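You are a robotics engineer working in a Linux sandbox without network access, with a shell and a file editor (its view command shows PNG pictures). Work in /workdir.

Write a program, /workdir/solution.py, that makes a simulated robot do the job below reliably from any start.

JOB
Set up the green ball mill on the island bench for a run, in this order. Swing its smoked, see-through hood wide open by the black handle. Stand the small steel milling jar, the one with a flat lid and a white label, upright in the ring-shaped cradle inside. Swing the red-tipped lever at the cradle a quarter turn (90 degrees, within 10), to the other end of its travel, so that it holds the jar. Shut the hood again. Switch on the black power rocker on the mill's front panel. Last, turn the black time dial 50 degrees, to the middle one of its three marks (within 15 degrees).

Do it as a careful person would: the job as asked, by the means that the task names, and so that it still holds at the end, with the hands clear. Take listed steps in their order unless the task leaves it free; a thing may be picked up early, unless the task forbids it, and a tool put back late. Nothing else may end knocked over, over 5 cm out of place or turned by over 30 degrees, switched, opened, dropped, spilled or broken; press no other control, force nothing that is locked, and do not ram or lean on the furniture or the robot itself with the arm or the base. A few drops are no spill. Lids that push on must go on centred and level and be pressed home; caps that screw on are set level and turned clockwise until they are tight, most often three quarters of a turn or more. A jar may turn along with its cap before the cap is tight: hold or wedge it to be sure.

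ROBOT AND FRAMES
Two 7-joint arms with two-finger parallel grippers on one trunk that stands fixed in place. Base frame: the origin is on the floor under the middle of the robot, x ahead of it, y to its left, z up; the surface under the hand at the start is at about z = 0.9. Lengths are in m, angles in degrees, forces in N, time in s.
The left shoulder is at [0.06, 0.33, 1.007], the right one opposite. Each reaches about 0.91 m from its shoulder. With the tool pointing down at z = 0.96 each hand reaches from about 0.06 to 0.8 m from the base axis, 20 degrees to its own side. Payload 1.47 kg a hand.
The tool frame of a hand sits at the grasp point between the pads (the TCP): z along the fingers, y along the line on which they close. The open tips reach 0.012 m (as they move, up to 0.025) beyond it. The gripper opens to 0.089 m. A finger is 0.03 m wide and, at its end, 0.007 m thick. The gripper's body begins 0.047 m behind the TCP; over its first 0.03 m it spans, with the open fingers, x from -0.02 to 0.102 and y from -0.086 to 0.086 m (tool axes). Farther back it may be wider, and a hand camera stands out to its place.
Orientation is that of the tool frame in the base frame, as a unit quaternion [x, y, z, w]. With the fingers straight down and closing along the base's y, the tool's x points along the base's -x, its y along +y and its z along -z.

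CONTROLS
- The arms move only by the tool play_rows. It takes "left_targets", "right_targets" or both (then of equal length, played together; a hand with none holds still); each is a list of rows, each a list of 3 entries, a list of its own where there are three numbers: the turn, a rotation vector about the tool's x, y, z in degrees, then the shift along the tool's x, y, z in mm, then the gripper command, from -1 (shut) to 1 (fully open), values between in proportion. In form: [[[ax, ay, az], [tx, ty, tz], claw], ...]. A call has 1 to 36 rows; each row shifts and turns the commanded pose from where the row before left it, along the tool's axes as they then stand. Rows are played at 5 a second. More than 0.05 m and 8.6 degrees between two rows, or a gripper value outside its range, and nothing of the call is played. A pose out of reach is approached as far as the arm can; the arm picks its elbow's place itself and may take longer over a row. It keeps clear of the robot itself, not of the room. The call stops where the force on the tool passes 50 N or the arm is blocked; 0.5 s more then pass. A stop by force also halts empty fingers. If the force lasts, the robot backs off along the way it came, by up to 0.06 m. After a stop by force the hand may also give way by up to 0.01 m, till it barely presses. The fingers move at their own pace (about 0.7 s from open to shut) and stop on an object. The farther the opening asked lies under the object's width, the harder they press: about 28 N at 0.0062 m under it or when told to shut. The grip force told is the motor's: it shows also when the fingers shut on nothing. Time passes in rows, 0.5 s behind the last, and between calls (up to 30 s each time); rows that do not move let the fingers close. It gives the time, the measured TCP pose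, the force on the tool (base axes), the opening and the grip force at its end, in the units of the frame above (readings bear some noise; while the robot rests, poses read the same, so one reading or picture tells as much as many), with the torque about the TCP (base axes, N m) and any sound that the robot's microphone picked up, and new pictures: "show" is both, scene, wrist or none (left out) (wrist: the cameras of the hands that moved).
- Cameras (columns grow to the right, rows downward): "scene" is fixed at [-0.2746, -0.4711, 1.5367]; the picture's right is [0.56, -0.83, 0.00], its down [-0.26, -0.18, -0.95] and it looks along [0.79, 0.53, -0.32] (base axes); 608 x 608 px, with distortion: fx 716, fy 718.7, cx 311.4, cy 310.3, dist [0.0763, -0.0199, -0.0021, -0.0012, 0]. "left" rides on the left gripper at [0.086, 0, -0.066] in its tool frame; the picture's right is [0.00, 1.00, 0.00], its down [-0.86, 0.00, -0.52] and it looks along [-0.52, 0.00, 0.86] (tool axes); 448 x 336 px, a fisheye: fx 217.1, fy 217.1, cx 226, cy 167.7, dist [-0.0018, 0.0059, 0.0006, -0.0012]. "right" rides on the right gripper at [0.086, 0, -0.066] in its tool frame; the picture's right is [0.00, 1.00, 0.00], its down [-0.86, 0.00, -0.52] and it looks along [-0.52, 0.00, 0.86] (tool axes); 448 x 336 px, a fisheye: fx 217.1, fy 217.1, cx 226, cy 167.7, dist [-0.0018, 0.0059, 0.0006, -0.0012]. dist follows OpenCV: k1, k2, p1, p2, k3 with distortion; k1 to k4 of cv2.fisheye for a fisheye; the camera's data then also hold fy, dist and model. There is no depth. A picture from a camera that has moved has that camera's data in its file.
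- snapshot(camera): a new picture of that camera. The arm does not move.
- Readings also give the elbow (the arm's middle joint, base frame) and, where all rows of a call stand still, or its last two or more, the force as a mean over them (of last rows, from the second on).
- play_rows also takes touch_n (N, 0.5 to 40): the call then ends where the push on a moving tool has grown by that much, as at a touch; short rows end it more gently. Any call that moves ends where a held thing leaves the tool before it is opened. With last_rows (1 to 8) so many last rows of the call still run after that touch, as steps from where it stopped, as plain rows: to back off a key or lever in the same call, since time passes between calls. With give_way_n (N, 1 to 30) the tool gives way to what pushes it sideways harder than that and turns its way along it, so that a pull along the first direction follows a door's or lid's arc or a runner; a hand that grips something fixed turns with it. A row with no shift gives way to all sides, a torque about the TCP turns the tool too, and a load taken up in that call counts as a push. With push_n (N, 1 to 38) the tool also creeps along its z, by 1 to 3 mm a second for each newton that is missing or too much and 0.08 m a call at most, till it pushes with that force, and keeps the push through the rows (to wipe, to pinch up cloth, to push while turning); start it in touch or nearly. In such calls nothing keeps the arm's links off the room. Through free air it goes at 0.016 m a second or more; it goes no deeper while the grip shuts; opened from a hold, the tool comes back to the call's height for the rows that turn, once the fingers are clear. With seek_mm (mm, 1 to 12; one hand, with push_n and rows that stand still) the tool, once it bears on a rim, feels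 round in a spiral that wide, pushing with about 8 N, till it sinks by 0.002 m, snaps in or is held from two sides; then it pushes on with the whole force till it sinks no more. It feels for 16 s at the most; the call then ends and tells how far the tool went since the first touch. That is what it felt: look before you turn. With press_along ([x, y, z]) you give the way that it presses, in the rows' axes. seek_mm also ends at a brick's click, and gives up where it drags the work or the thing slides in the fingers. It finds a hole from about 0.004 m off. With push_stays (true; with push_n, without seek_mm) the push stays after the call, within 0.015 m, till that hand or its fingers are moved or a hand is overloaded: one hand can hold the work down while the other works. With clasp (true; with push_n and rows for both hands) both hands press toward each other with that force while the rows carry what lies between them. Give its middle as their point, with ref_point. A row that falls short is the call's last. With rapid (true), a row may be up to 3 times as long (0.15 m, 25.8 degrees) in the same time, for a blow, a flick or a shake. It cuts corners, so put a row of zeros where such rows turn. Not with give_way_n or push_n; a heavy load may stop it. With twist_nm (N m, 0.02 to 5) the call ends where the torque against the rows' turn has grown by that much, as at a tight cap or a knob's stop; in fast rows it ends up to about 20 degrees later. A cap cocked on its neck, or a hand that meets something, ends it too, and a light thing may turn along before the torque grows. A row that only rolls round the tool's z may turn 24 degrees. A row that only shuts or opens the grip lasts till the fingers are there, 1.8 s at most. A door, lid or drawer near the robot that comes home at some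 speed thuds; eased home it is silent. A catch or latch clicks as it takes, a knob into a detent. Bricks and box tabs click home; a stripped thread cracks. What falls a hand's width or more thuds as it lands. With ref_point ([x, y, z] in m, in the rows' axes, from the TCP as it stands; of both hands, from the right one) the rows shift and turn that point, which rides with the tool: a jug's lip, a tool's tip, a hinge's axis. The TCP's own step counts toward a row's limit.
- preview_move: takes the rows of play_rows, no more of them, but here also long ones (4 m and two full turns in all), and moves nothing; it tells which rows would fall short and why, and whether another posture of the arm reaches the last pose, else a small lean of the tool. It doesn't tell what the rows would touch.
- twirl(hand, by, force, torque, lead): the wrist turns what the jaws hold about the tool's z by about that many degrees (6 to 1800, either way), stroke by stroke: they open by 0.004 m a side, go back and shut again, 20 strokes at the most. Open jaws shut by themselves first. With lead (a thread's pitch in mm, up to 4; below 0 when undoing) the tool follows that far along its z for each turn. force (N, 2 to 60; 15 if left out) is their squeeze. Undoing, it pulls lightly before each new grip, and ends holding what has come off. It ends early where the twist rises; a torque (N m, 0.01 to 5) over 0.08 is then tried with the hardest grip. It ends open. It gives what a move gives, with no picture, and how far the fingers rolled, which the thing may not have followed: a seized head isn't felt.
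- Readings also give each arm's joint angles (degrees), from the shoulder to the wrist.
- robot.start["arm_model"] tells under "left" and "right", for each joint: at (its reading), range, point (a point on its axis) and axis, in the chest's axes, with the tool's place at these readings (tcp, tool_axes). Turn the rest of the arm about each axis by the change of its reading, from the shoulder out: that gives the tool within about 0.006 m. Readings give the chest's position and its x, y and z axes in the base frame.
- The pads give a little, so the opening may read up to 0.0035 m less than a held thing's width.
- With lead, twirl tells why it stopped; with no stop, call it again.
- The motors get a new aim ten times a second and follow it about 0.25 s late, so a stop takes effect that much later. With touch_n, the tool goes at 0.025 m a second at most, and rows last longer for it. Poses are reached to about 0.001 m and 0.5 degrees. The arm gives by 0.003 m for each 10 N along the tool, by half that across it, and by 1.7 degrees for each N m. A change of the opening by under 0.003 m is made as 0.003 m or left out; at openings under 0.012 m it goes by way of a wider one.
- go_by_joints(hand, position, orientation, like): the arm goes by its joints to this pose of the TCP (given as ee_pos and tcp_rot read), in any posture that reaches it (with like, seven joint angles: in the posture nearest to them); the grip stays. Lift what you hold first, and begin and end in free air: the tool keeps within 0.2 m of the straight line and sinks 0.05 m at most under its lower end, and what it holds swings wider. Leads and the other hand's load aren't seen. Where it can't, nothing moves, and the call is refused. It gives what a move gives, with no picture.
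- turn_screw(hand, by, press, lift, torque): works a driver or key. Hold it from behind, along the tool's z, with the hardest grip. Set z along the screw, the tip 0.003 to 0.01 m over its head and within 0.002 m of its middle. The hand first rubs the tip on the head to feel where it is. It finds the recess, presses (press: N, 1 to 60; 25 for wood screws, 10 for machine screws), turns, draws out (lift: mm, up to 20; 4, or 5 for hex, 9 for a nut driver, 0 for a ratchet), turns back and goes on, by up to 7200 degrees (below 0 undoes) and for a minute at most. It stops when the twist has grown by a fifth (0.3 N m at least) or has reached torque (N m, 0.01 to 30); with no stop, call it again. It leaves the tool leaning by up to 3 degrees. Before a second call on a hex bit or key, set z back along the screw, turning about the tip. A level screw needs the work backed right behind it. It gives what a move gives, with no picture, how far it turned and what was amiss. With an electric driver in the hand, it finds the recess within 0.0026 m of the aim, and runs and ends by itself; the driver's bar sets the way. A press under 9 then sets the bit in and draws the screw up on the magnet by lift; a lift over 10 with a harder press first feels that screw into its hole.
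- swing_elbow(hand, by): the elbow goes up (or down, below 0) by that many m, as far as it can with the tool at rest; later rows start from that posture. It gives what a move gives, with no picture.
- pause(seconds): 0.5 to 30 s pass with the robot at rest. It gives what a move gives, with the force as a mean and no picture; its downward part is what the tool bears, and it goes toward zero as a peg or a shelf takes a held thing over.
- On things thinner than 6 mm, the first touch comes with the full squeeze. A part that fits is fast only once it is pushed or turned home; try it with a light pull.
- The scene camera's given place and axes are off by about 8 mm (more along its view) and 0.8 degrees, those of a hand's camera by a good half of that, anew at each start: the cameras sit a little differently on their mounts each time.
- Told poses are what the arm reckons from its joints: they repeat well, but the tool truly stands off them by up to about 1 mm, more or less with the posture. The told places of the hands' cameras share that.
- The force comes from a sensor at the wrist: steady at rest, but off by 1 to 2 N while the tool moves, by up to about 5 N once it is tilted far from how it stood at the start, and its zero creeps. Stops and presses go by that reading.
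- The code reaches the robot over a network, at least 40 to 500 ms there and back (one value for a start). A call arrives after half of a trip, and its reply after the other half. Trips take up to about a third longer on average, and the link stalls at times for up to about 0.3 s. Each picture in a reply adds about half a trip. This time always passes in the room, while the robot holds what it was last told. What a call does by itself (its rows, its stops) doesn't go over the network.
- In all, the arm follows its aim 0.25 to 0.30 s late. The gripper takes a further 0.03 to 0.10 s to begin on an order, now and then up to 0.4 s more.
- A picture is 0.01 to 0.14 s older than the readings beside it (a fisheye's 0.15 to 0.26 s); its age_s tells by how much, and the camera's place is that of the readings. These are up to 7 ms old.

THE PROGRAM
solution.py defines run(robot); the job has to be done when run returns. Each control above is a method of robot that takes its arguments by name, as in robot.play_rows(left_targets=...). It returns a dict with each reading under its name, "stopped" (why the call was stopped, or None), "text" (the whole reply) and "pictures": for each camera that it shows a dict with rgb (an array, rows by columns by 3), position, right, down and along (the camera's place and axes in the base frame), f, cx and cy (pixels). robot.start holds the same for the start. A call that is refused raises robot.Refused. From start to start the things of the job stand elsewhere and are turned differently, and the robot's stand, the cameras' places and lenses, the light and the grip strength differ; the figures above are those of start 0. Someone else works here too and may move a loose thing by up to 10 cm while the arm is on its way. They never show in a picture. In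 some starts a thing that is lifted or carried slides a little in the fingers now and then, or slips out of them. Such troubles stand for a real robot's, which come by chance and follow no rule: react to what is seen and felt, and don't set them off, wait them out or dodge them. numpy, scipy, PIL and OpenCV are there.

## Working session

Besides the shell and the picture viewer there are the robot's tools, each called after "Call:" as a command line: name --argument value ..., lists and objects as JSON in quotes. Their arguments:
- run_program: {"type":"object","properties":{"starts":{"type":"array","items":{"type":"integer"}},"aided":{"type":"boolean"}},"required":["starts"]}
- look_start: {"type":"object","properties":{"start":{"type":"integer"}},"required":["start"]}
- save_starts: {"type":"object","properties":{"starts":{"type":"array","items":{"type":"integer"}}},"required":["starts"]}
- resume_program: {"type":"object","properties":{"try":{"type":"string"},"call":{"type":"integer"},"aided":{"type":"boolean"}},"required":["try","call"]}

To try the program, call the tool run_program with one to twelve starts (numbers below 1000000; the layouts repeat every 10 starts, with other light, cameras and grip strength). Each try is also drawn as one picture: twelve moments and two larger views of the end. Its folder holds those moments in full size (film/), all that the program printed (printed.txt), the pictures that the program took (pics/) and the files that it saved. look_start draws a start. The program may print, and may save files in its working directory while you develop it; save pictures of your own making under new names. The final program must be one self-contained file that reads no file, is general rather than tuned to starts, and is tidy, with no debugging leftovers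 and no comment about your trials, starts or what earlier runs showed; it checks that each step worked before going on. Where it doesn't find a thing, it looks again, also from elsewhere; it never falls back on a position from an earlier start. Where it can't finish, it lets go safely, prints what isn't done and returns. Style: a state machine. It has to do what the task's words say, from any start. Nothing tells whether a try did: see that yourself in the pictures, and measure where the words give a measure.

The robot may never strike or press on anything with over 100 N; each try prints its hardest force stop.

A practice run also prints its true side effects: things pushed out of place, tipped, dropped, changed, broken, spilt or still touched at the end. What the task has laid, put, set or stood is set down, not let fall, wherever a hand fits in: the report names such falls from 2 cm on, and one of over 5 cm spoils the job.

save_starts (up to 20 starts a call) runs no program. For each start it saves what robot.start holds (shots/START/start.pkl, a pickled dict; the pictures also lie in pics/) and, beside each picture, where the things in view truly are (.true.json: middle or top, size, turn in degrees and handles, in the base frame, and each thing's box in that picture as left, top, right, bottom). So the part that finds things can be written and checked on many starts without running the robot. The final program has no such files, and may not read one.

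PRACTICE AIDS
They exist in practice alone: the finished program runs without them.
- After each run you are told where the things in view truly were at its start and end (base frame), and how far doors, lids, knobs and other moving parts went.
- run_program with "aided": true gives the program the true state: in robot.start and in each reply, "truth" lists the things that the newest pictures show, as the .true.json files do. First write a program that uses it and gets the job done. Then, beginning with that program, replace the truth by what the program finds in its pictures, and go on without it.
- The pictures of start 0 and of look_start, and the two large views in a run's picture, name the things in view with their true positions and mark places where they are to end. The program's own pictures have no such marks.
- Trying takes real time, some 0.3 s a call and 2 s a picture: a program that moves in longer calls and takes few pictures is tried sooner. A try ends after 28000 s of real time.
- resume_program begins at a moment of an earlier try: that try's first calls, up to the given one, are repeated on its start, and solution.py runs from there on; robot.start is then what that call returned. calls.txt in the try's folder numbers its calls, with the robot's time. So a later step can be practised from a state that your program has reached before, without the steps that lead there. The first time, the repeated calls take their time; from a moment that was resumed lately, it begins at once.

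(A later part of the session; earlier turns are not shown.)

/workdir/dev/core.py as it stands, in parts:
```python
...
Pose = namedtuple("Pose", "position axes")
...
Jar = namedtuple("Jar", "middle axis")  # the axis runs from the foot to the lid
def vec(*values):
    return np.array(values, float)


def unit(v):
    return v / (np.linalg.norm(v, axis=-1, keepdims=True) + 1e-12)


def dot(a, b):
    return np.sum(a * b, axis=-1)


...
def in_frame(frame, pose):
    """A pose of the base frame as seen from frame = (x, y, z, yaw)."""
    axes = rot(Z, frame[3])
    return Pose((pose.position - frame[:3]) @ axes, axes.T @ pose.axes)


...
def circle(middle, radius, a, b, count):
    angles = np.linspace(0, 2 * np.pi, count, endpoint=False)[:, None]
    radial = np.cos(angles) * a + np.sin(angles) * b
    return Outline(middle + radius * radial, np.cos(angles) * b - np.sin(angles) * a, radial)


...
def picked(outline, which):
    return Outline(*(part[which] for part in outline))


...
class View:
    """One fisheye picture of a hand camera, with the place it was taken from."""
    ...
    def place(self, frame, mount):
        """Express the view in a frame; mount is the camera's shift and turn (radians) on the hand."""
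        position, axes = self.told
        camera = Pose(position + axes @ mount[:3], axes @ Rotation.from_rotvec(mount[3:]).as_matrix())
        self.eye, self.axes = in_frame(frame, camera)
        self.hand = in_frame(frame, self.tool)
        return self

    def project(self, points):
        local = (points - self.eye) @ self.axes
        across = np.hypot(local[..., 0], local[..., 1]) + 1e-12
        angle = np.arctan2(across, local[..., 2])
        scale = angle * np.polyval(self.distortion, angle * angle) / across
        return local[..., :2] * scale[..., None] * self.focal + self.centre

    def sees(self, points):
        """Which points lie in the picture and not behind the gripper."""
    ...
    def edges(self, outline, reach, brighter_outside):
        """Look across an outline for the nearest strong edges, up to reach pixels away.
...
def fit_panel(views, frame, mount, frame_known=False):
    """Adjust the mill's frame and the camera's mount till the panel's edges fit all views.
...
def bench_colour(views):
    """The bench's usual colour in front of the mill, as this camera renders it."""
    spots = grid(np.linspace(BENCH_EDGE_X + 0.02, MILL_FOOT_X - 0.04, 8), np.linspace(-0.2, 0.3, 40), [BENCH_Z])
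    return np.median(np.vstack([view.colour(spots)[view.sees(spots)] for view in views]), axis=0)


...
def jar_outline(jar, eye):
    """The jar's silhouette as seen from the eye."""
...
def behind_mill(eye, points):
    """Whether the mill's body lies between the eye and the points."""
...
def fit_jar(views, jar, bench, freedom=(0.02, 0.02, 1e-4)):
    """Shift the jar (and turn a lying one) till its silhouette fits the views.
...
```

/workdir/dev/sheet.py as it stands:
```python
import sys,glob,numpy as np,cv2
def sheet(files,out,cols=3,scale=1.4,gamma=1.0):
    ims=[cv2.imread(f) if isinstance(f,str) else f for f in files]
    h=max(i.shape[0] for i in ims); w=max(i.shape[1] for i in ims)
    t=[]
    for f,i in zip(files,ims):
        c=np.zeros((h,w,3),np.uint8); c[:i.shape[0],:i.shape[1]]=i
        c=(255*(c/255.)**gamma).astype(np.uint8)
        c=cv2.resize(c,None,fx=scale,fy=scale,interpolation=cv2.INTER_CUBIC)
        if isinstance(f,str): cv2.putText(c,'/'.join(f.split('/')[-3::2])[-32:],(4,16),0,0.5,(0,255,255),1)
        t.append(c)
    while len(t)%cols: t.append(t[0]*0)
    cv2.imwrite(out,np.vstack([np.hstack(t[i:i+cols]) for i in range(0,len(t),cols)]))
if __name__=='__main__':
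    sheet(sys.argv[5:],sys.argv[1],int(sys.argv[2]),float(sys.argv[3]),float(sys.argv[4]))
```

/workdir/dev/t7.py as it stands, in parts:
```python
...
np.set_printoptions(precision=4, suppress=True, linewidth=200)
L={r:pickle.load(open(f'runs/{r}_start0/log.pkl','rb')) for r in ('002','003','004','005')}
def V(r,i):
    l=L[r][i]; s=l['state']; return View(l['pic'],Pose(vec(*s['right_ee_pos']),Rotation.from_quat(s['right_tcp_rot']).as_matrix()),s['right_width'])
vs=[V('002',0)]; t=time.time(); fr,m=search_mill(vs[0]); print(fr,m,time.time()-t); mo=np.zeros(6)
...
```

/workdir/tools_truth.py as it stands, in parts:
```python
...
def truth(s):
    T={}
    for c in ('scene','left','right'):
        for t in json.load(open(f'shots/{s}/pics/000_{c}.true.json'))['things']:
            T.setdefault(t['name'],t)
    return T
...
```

View /workdir/runs/007_start7/film.png

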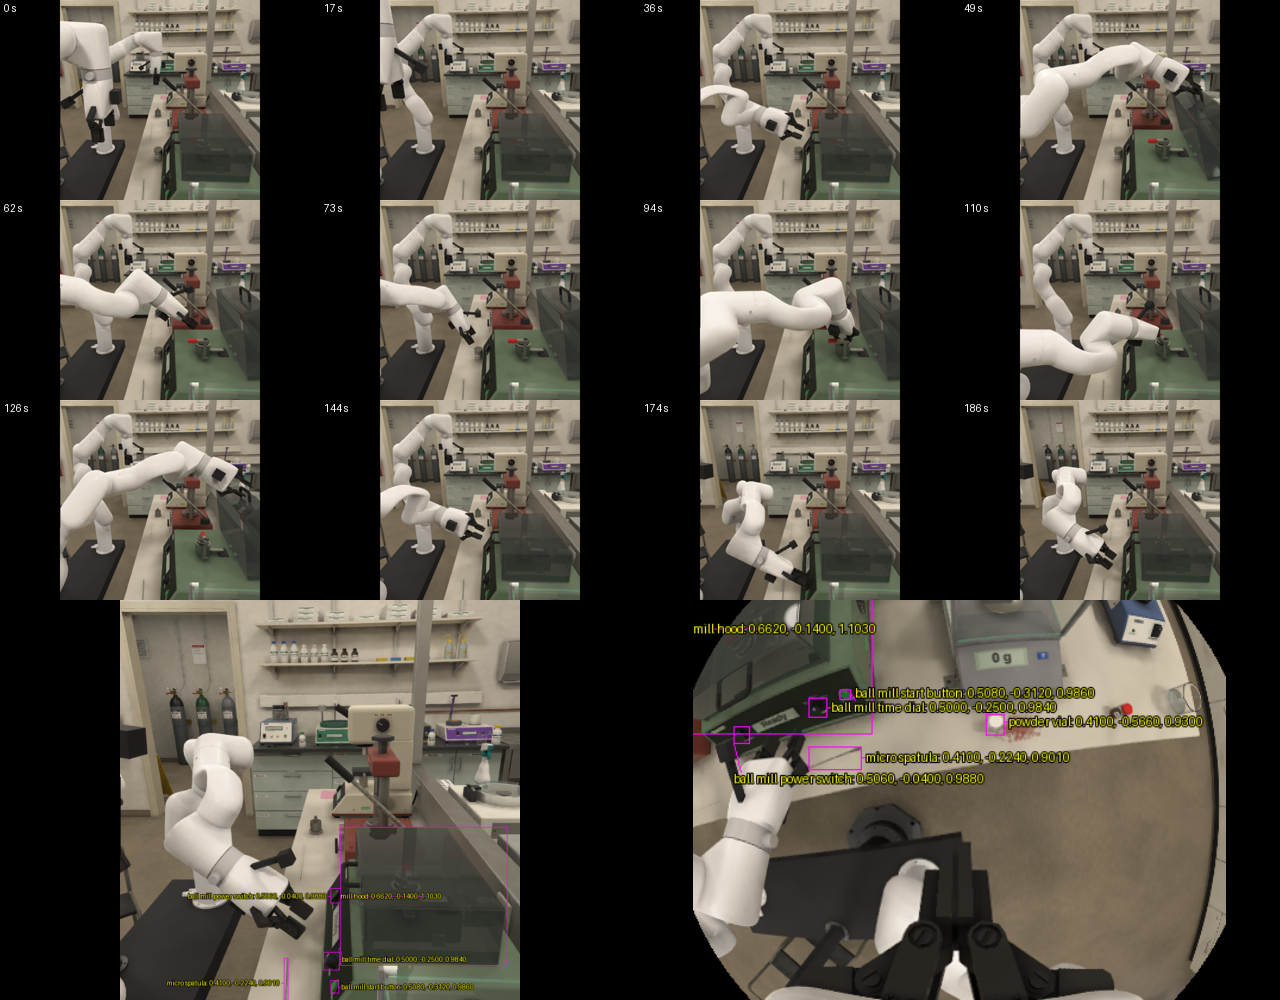

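```bash
cd /workdir && cat > dev/replay.py <<'E'
"""Helpers to reload the views of a logged try."""
import sys,time,pickle,glob,re; sys.path.insert(0,'/workdir/dev'); sys.path.insert(0,'/workdir')
import core; from core import *
from sheet import sheet
np.set_printoptions(precision=4, suppress=True, linewidth=200)
PIV={0:(.722,-.09),1:(.722,-.14),2:(.672,-.09),3:(.672,-.04),4:(.772,-.09),5:(.722,-.09),6:(.772,-.09),7:(.772,-.14),8:(.772,-.09),9:(.722,-.09)}
class Log:
    def __init__(s,d,fit=True):
        s.d=d; s.calls=pickle.load(open(d+'/log.pkl','rb')); s.start=int(d.rstrip('/').split('start')[-1]); s.P=vec(*PIV[s.start%10],1.04)
        s.views={}; s.truth={}; s.side={}; last=s.calls[0][2]
        for n,(name,k,rep) in enumerate(s.calls):
            if name=='snapshot':
                h=k['camera']
                s.views[n]=View(rep['pictures'][h],Pose(vec(*last[h+'_ee_pos']),Rotation.from_quat(last[h+'_tcp_rot']).as_matrix()),last[h+'_width'])
                s.truth[n]={t['name']:t for t in rep.get('truth') or []}; s.side[n]=h
            elif 'right_ee_pos' in rep: last=rep
        s.R=[n for n in s.views if s.side[n]=='right']
        if fit:
            vs=[s.views[n] for n in s.R[:5]]; fr,mo=np.r_[s.P,0],np.zeros(6)
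            for i in range(1,6): fr,mo,sh=fit_panel(vs[:i],fr,mo)
            s.frame,s.mount,s.share=fr,mo,sh
            for v in s.views.values(): v.place(fr,mo)
            s.bench=bench_colour(vs)
    def local(s,p): return in_frame(s.frame,Pose(vec(*p),np.eye(3))).position
def draw(v,pts=(),at=None,S=4,size=440,gamma=0.7):
    im=cv2.resize((255*(v.rgb[...,::-1]/255.)**gamma).astype(np.uint8),None,fx=S,fy=S,interpolation=cv2.INTER_CUBIC)
    for k,c in enumerate(pts):
        for p in (v.project(c) if c.shape[-1]==3 else c): cv2.circle(im,tuple(int(round(a)) for a in (p+.5)*S-.5),1,[(0,255,255),(255,0,255),(255,255,0)][k%3],-1)
    if at is not None:
        c=(v.project(at)*S).astype(int); im=cv2.copyMakeBorder(im,size,size,size,size,0); c=np.clip(c,0,[448*S,336*S])+size
        im=im[c[1]-size//2:c[1]+size//2,c[0]-size//2:c[0]+size//2]
    return im
E
cat > dev/t8.py <<'E'
from replay import *
ims=[]
for d in ('runs/007_start3','runs/007_start7'):
    L=Log(d)
    for n in (37,40,42,46,52):
        v=L.views[n]; j=Jar(L.local(L.truth[n]['milling jar']['centre']),Z); o=jar_outline(j,v.eye)
        ims.append(draw(v,[o.points[v.sees(o.points)]],j.middle+0.02*Z,S=4 if n in(42,46) else 6,size=360))
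sheet(ims,'v/a.png',5,1)
E
python3 dev/t8.py
```

```text
(no output)
```

View /workdir/v/a.png

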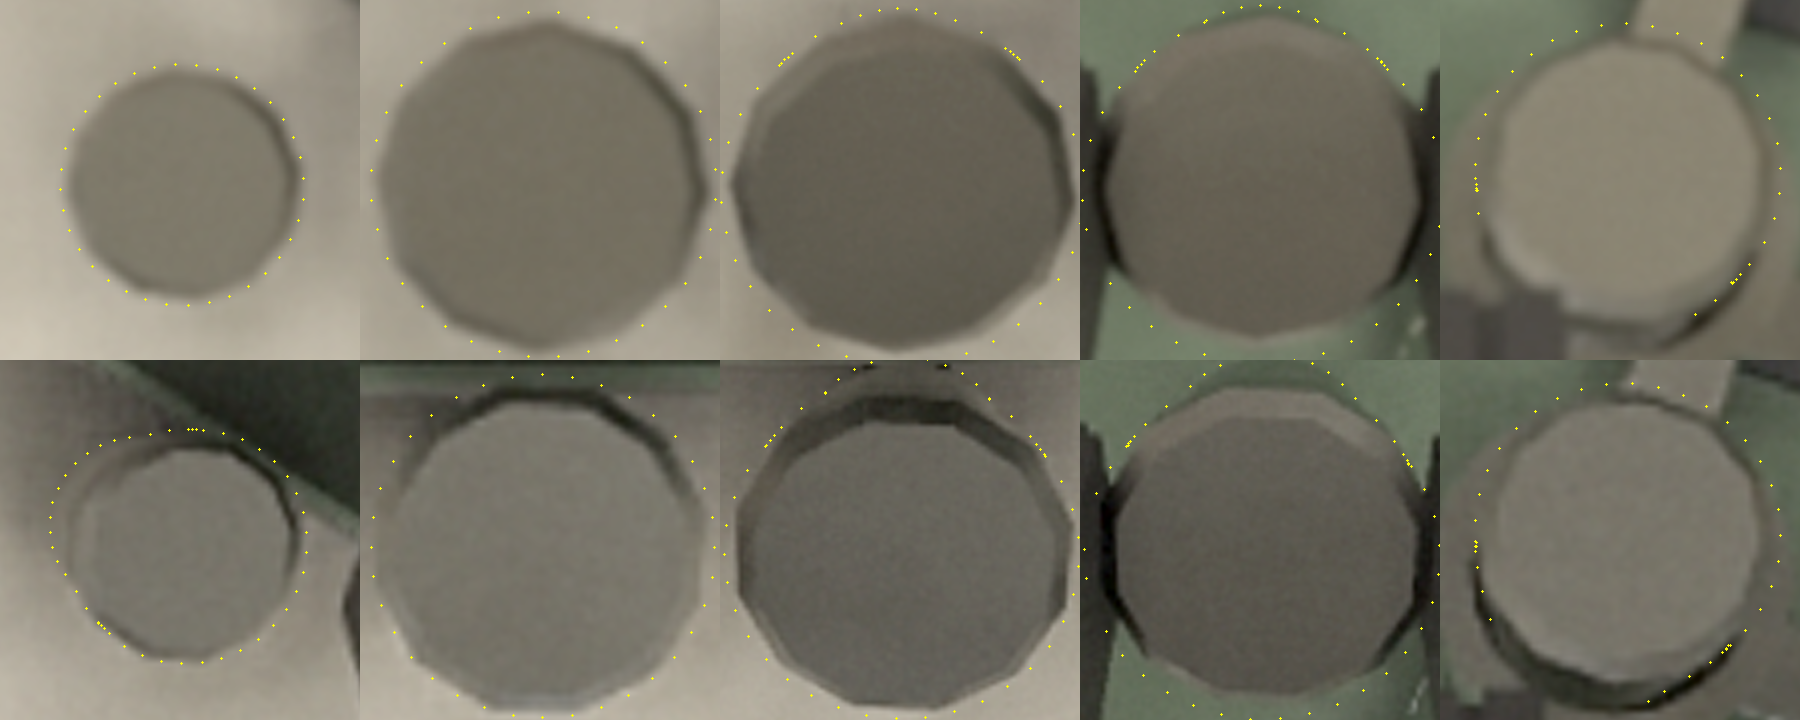

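```bash
cd /workdir && cat > dev/t9.py <<'E'
from replay import *
data=[]
for d in ('runs/007_start3','runs/007_start7'):
    L=Log(d)
    for n in (6,9,12,15,34,37,40,42):
        if 'milling jar' in L.truth[n]: data.append((L.views[n],Jar(L.local(L.truth[n]['milling jar']['centre']),Z),L.bench))
LL={r:pickle.load(open(f'runs/{r}_start0/log.pkl','rb')) for r in ('002','004','005')}
fr=vec(0.722,-0.0895,1.0404,-0.06); mo=vec(-0.0023,0,-0.0127,-0.0022,-0.0029,-0.0045); b=np.log(vec(155,143,121))
def V(r,i):
    l=LL[r][i]; s=l['state']; return View(l['pic'],Pose(vec(*s['right_ee_pos']),Rotation.from_quat(s['right_tcp_rot']).as_matrix()),s['right_width']).place(fr,mo)
for a in [('002',2),('002',3),('002',5),('004',0),('004',1),('004',2)]: data.append((V(*a),Jar(vec(0.424,0.217,0.929)-fr[:3],Z),b))
for a in [('005',14),('005',15),('005',17)]: data.append((V(*a),Jar(vec(0.3808,0.2438,0.9214)-fr[:3],vec(-0.6085,0.7936,0)),b))
for it in range(4):
    A=[];B=[]
    for v,j,b in data:
        j2,sh=fit_jar([v],j,b); o=jar_outline(j2,v.eye); o=picked(o,v.sees(o.points)&~behind_mill(v.eye,o.points))
        if len(o.points)<20 or sh[0]<0.5: continue
        px,nm,f=v.edges(o,3,False); size=np.linalg.norm(o.points-v.eye,axis=1)/217
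        miss=dot(px-v.project(o.points),nm)*size
        h=(o.points-j2.middle)@j2.axis; rad=unit(o.points-j2.middle-np.outer(h,j2.axis)); r=np.linalg.norm(o.points-j2.middle-np.outer(h,j2.axis),axis=1)
        (b0,b1,br),(l0,l1,lr)=core.JAR_PARTS; lid=np.abs(r-lr)<1e-5
        cr,ca=dot(o.outward,rad),o.outward@j2.axis
        A.append(np.c_[cr*lid,cr*~lid,ca*(np.abs(h-l1)<1e-5),ca*(np.abs(h-l0)<1e-5)*lid,ca*(np.abs(h-b0)<1e-5)][f]); B.append(miss[f])
        if it in(0,3): print((j2.middle-j.middle)[:2]*1000,round(float(sh[0]),2),end=' | ')
    A=np.vstack(A);B=np.concatenate(B); x=least_squares(lambda x:(A@x-B)*1000,np.zeros(5),loss='soft_l1',f_scale=0.4).x
    core.JAR_PARTS=((b0+x[4],l0+x[3],br+x[1]),(l0+x[3],l1+x[2],lr+x[0])); print('\n',np.array(core.JAR_PARTS).ravel())
E
python3 dev/t9.py
```

```text
[ 0.4894 -1.5129] 1.0 | [-0.0397 -1.9665] 1.0 | [ 0.2302 -0.9122] 0.91 | [ 0.502  -1.3577] 0.92 | [-0.1657 -2.3605] 0.95 | [ 0.2302 -0.2398] 1.0 | [-0.2685 -0.1052] 1.0 | [0.5266 0.2938] 0.95 | [-1.2107  0.5654] 0.76 | [0.0504 1.4517] 0.79 | [-2.811  -0.9362] 0.77 | [-1.6266  0.1455] 0.83 | [-0.927   0.3928] 0.79 | [-2.084  -0.0568] 0.83 | [-0.3575  0.288 ] 0.97 | [ 0.2694 -0.2147] 0.82 | [-1.9334 -2.6214] 0.67 | [-2.2576 -1.7963] 0.69 | [-1.789  -1.7458] 0.86 | [-1.2631 -0.8681] 0.95 | [-1.51   -1.1163] 0.89 | [-0.958  -0.4219] 1.0 | [ 0.2237 -0.3915] 0.78 | [ 0.6893 -1.7634] 0.77 | [ 0.4883 -0.9976] 0.77 | 
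 [-0.0285  0.0159  0.019   0.0159  0.029   0.0209]

 [-0.0274  0.0152  0.019   0.0152  0.0287  0.0208]

 [-0.0269  0.0152  0.0191  0.0152  0.0284  0.0209]
[ 0.4581 -1.0012] 1.0 | [ 0.1042 -1.3431] 1.0 | [-0.2334 -0.6616] 0.96 | [ 0.4506 -1.2465] 0.9 | [-0.2189 -1.6363] 0.95 | [ 0.212  -0.2046] 1.0 | [-0.2715 -0.1131] 1.0 | [0.4039 0.2195] 1.0 | [-1.225  -0.8335] 0.79 | [-0.6672  1.133 ] 0.84 | [-2.0147  0.362 ] 0.69 | [-1.6391  0.0588] 0.82 | [-1.0782  0.2535] 0.79 | [-2.0517 -0.2862] 0.83 | [-1.8464 -0.0744] 0.89 | [ 0.1078 -0.1521] 0.94 | [-1.9146 -1.5554] 0.79 | [-2.1318 -0.9441] 0.86 | [-1.9265 -0.8631] 0.76 | [-1.031  -0.6822] 0.84 | [-0.9189 -0.3595] 0.83 | [-0.9686 -0.4628] 0.99 | [-0.7346  2.0122] 0.84 | [-1.1118  2.4739] 0.83 | [-0.5257  1.7633] 0.84 | 
 [-0.0265  0.0152  0.0192  0.0152  0.0282  0.0209]
```

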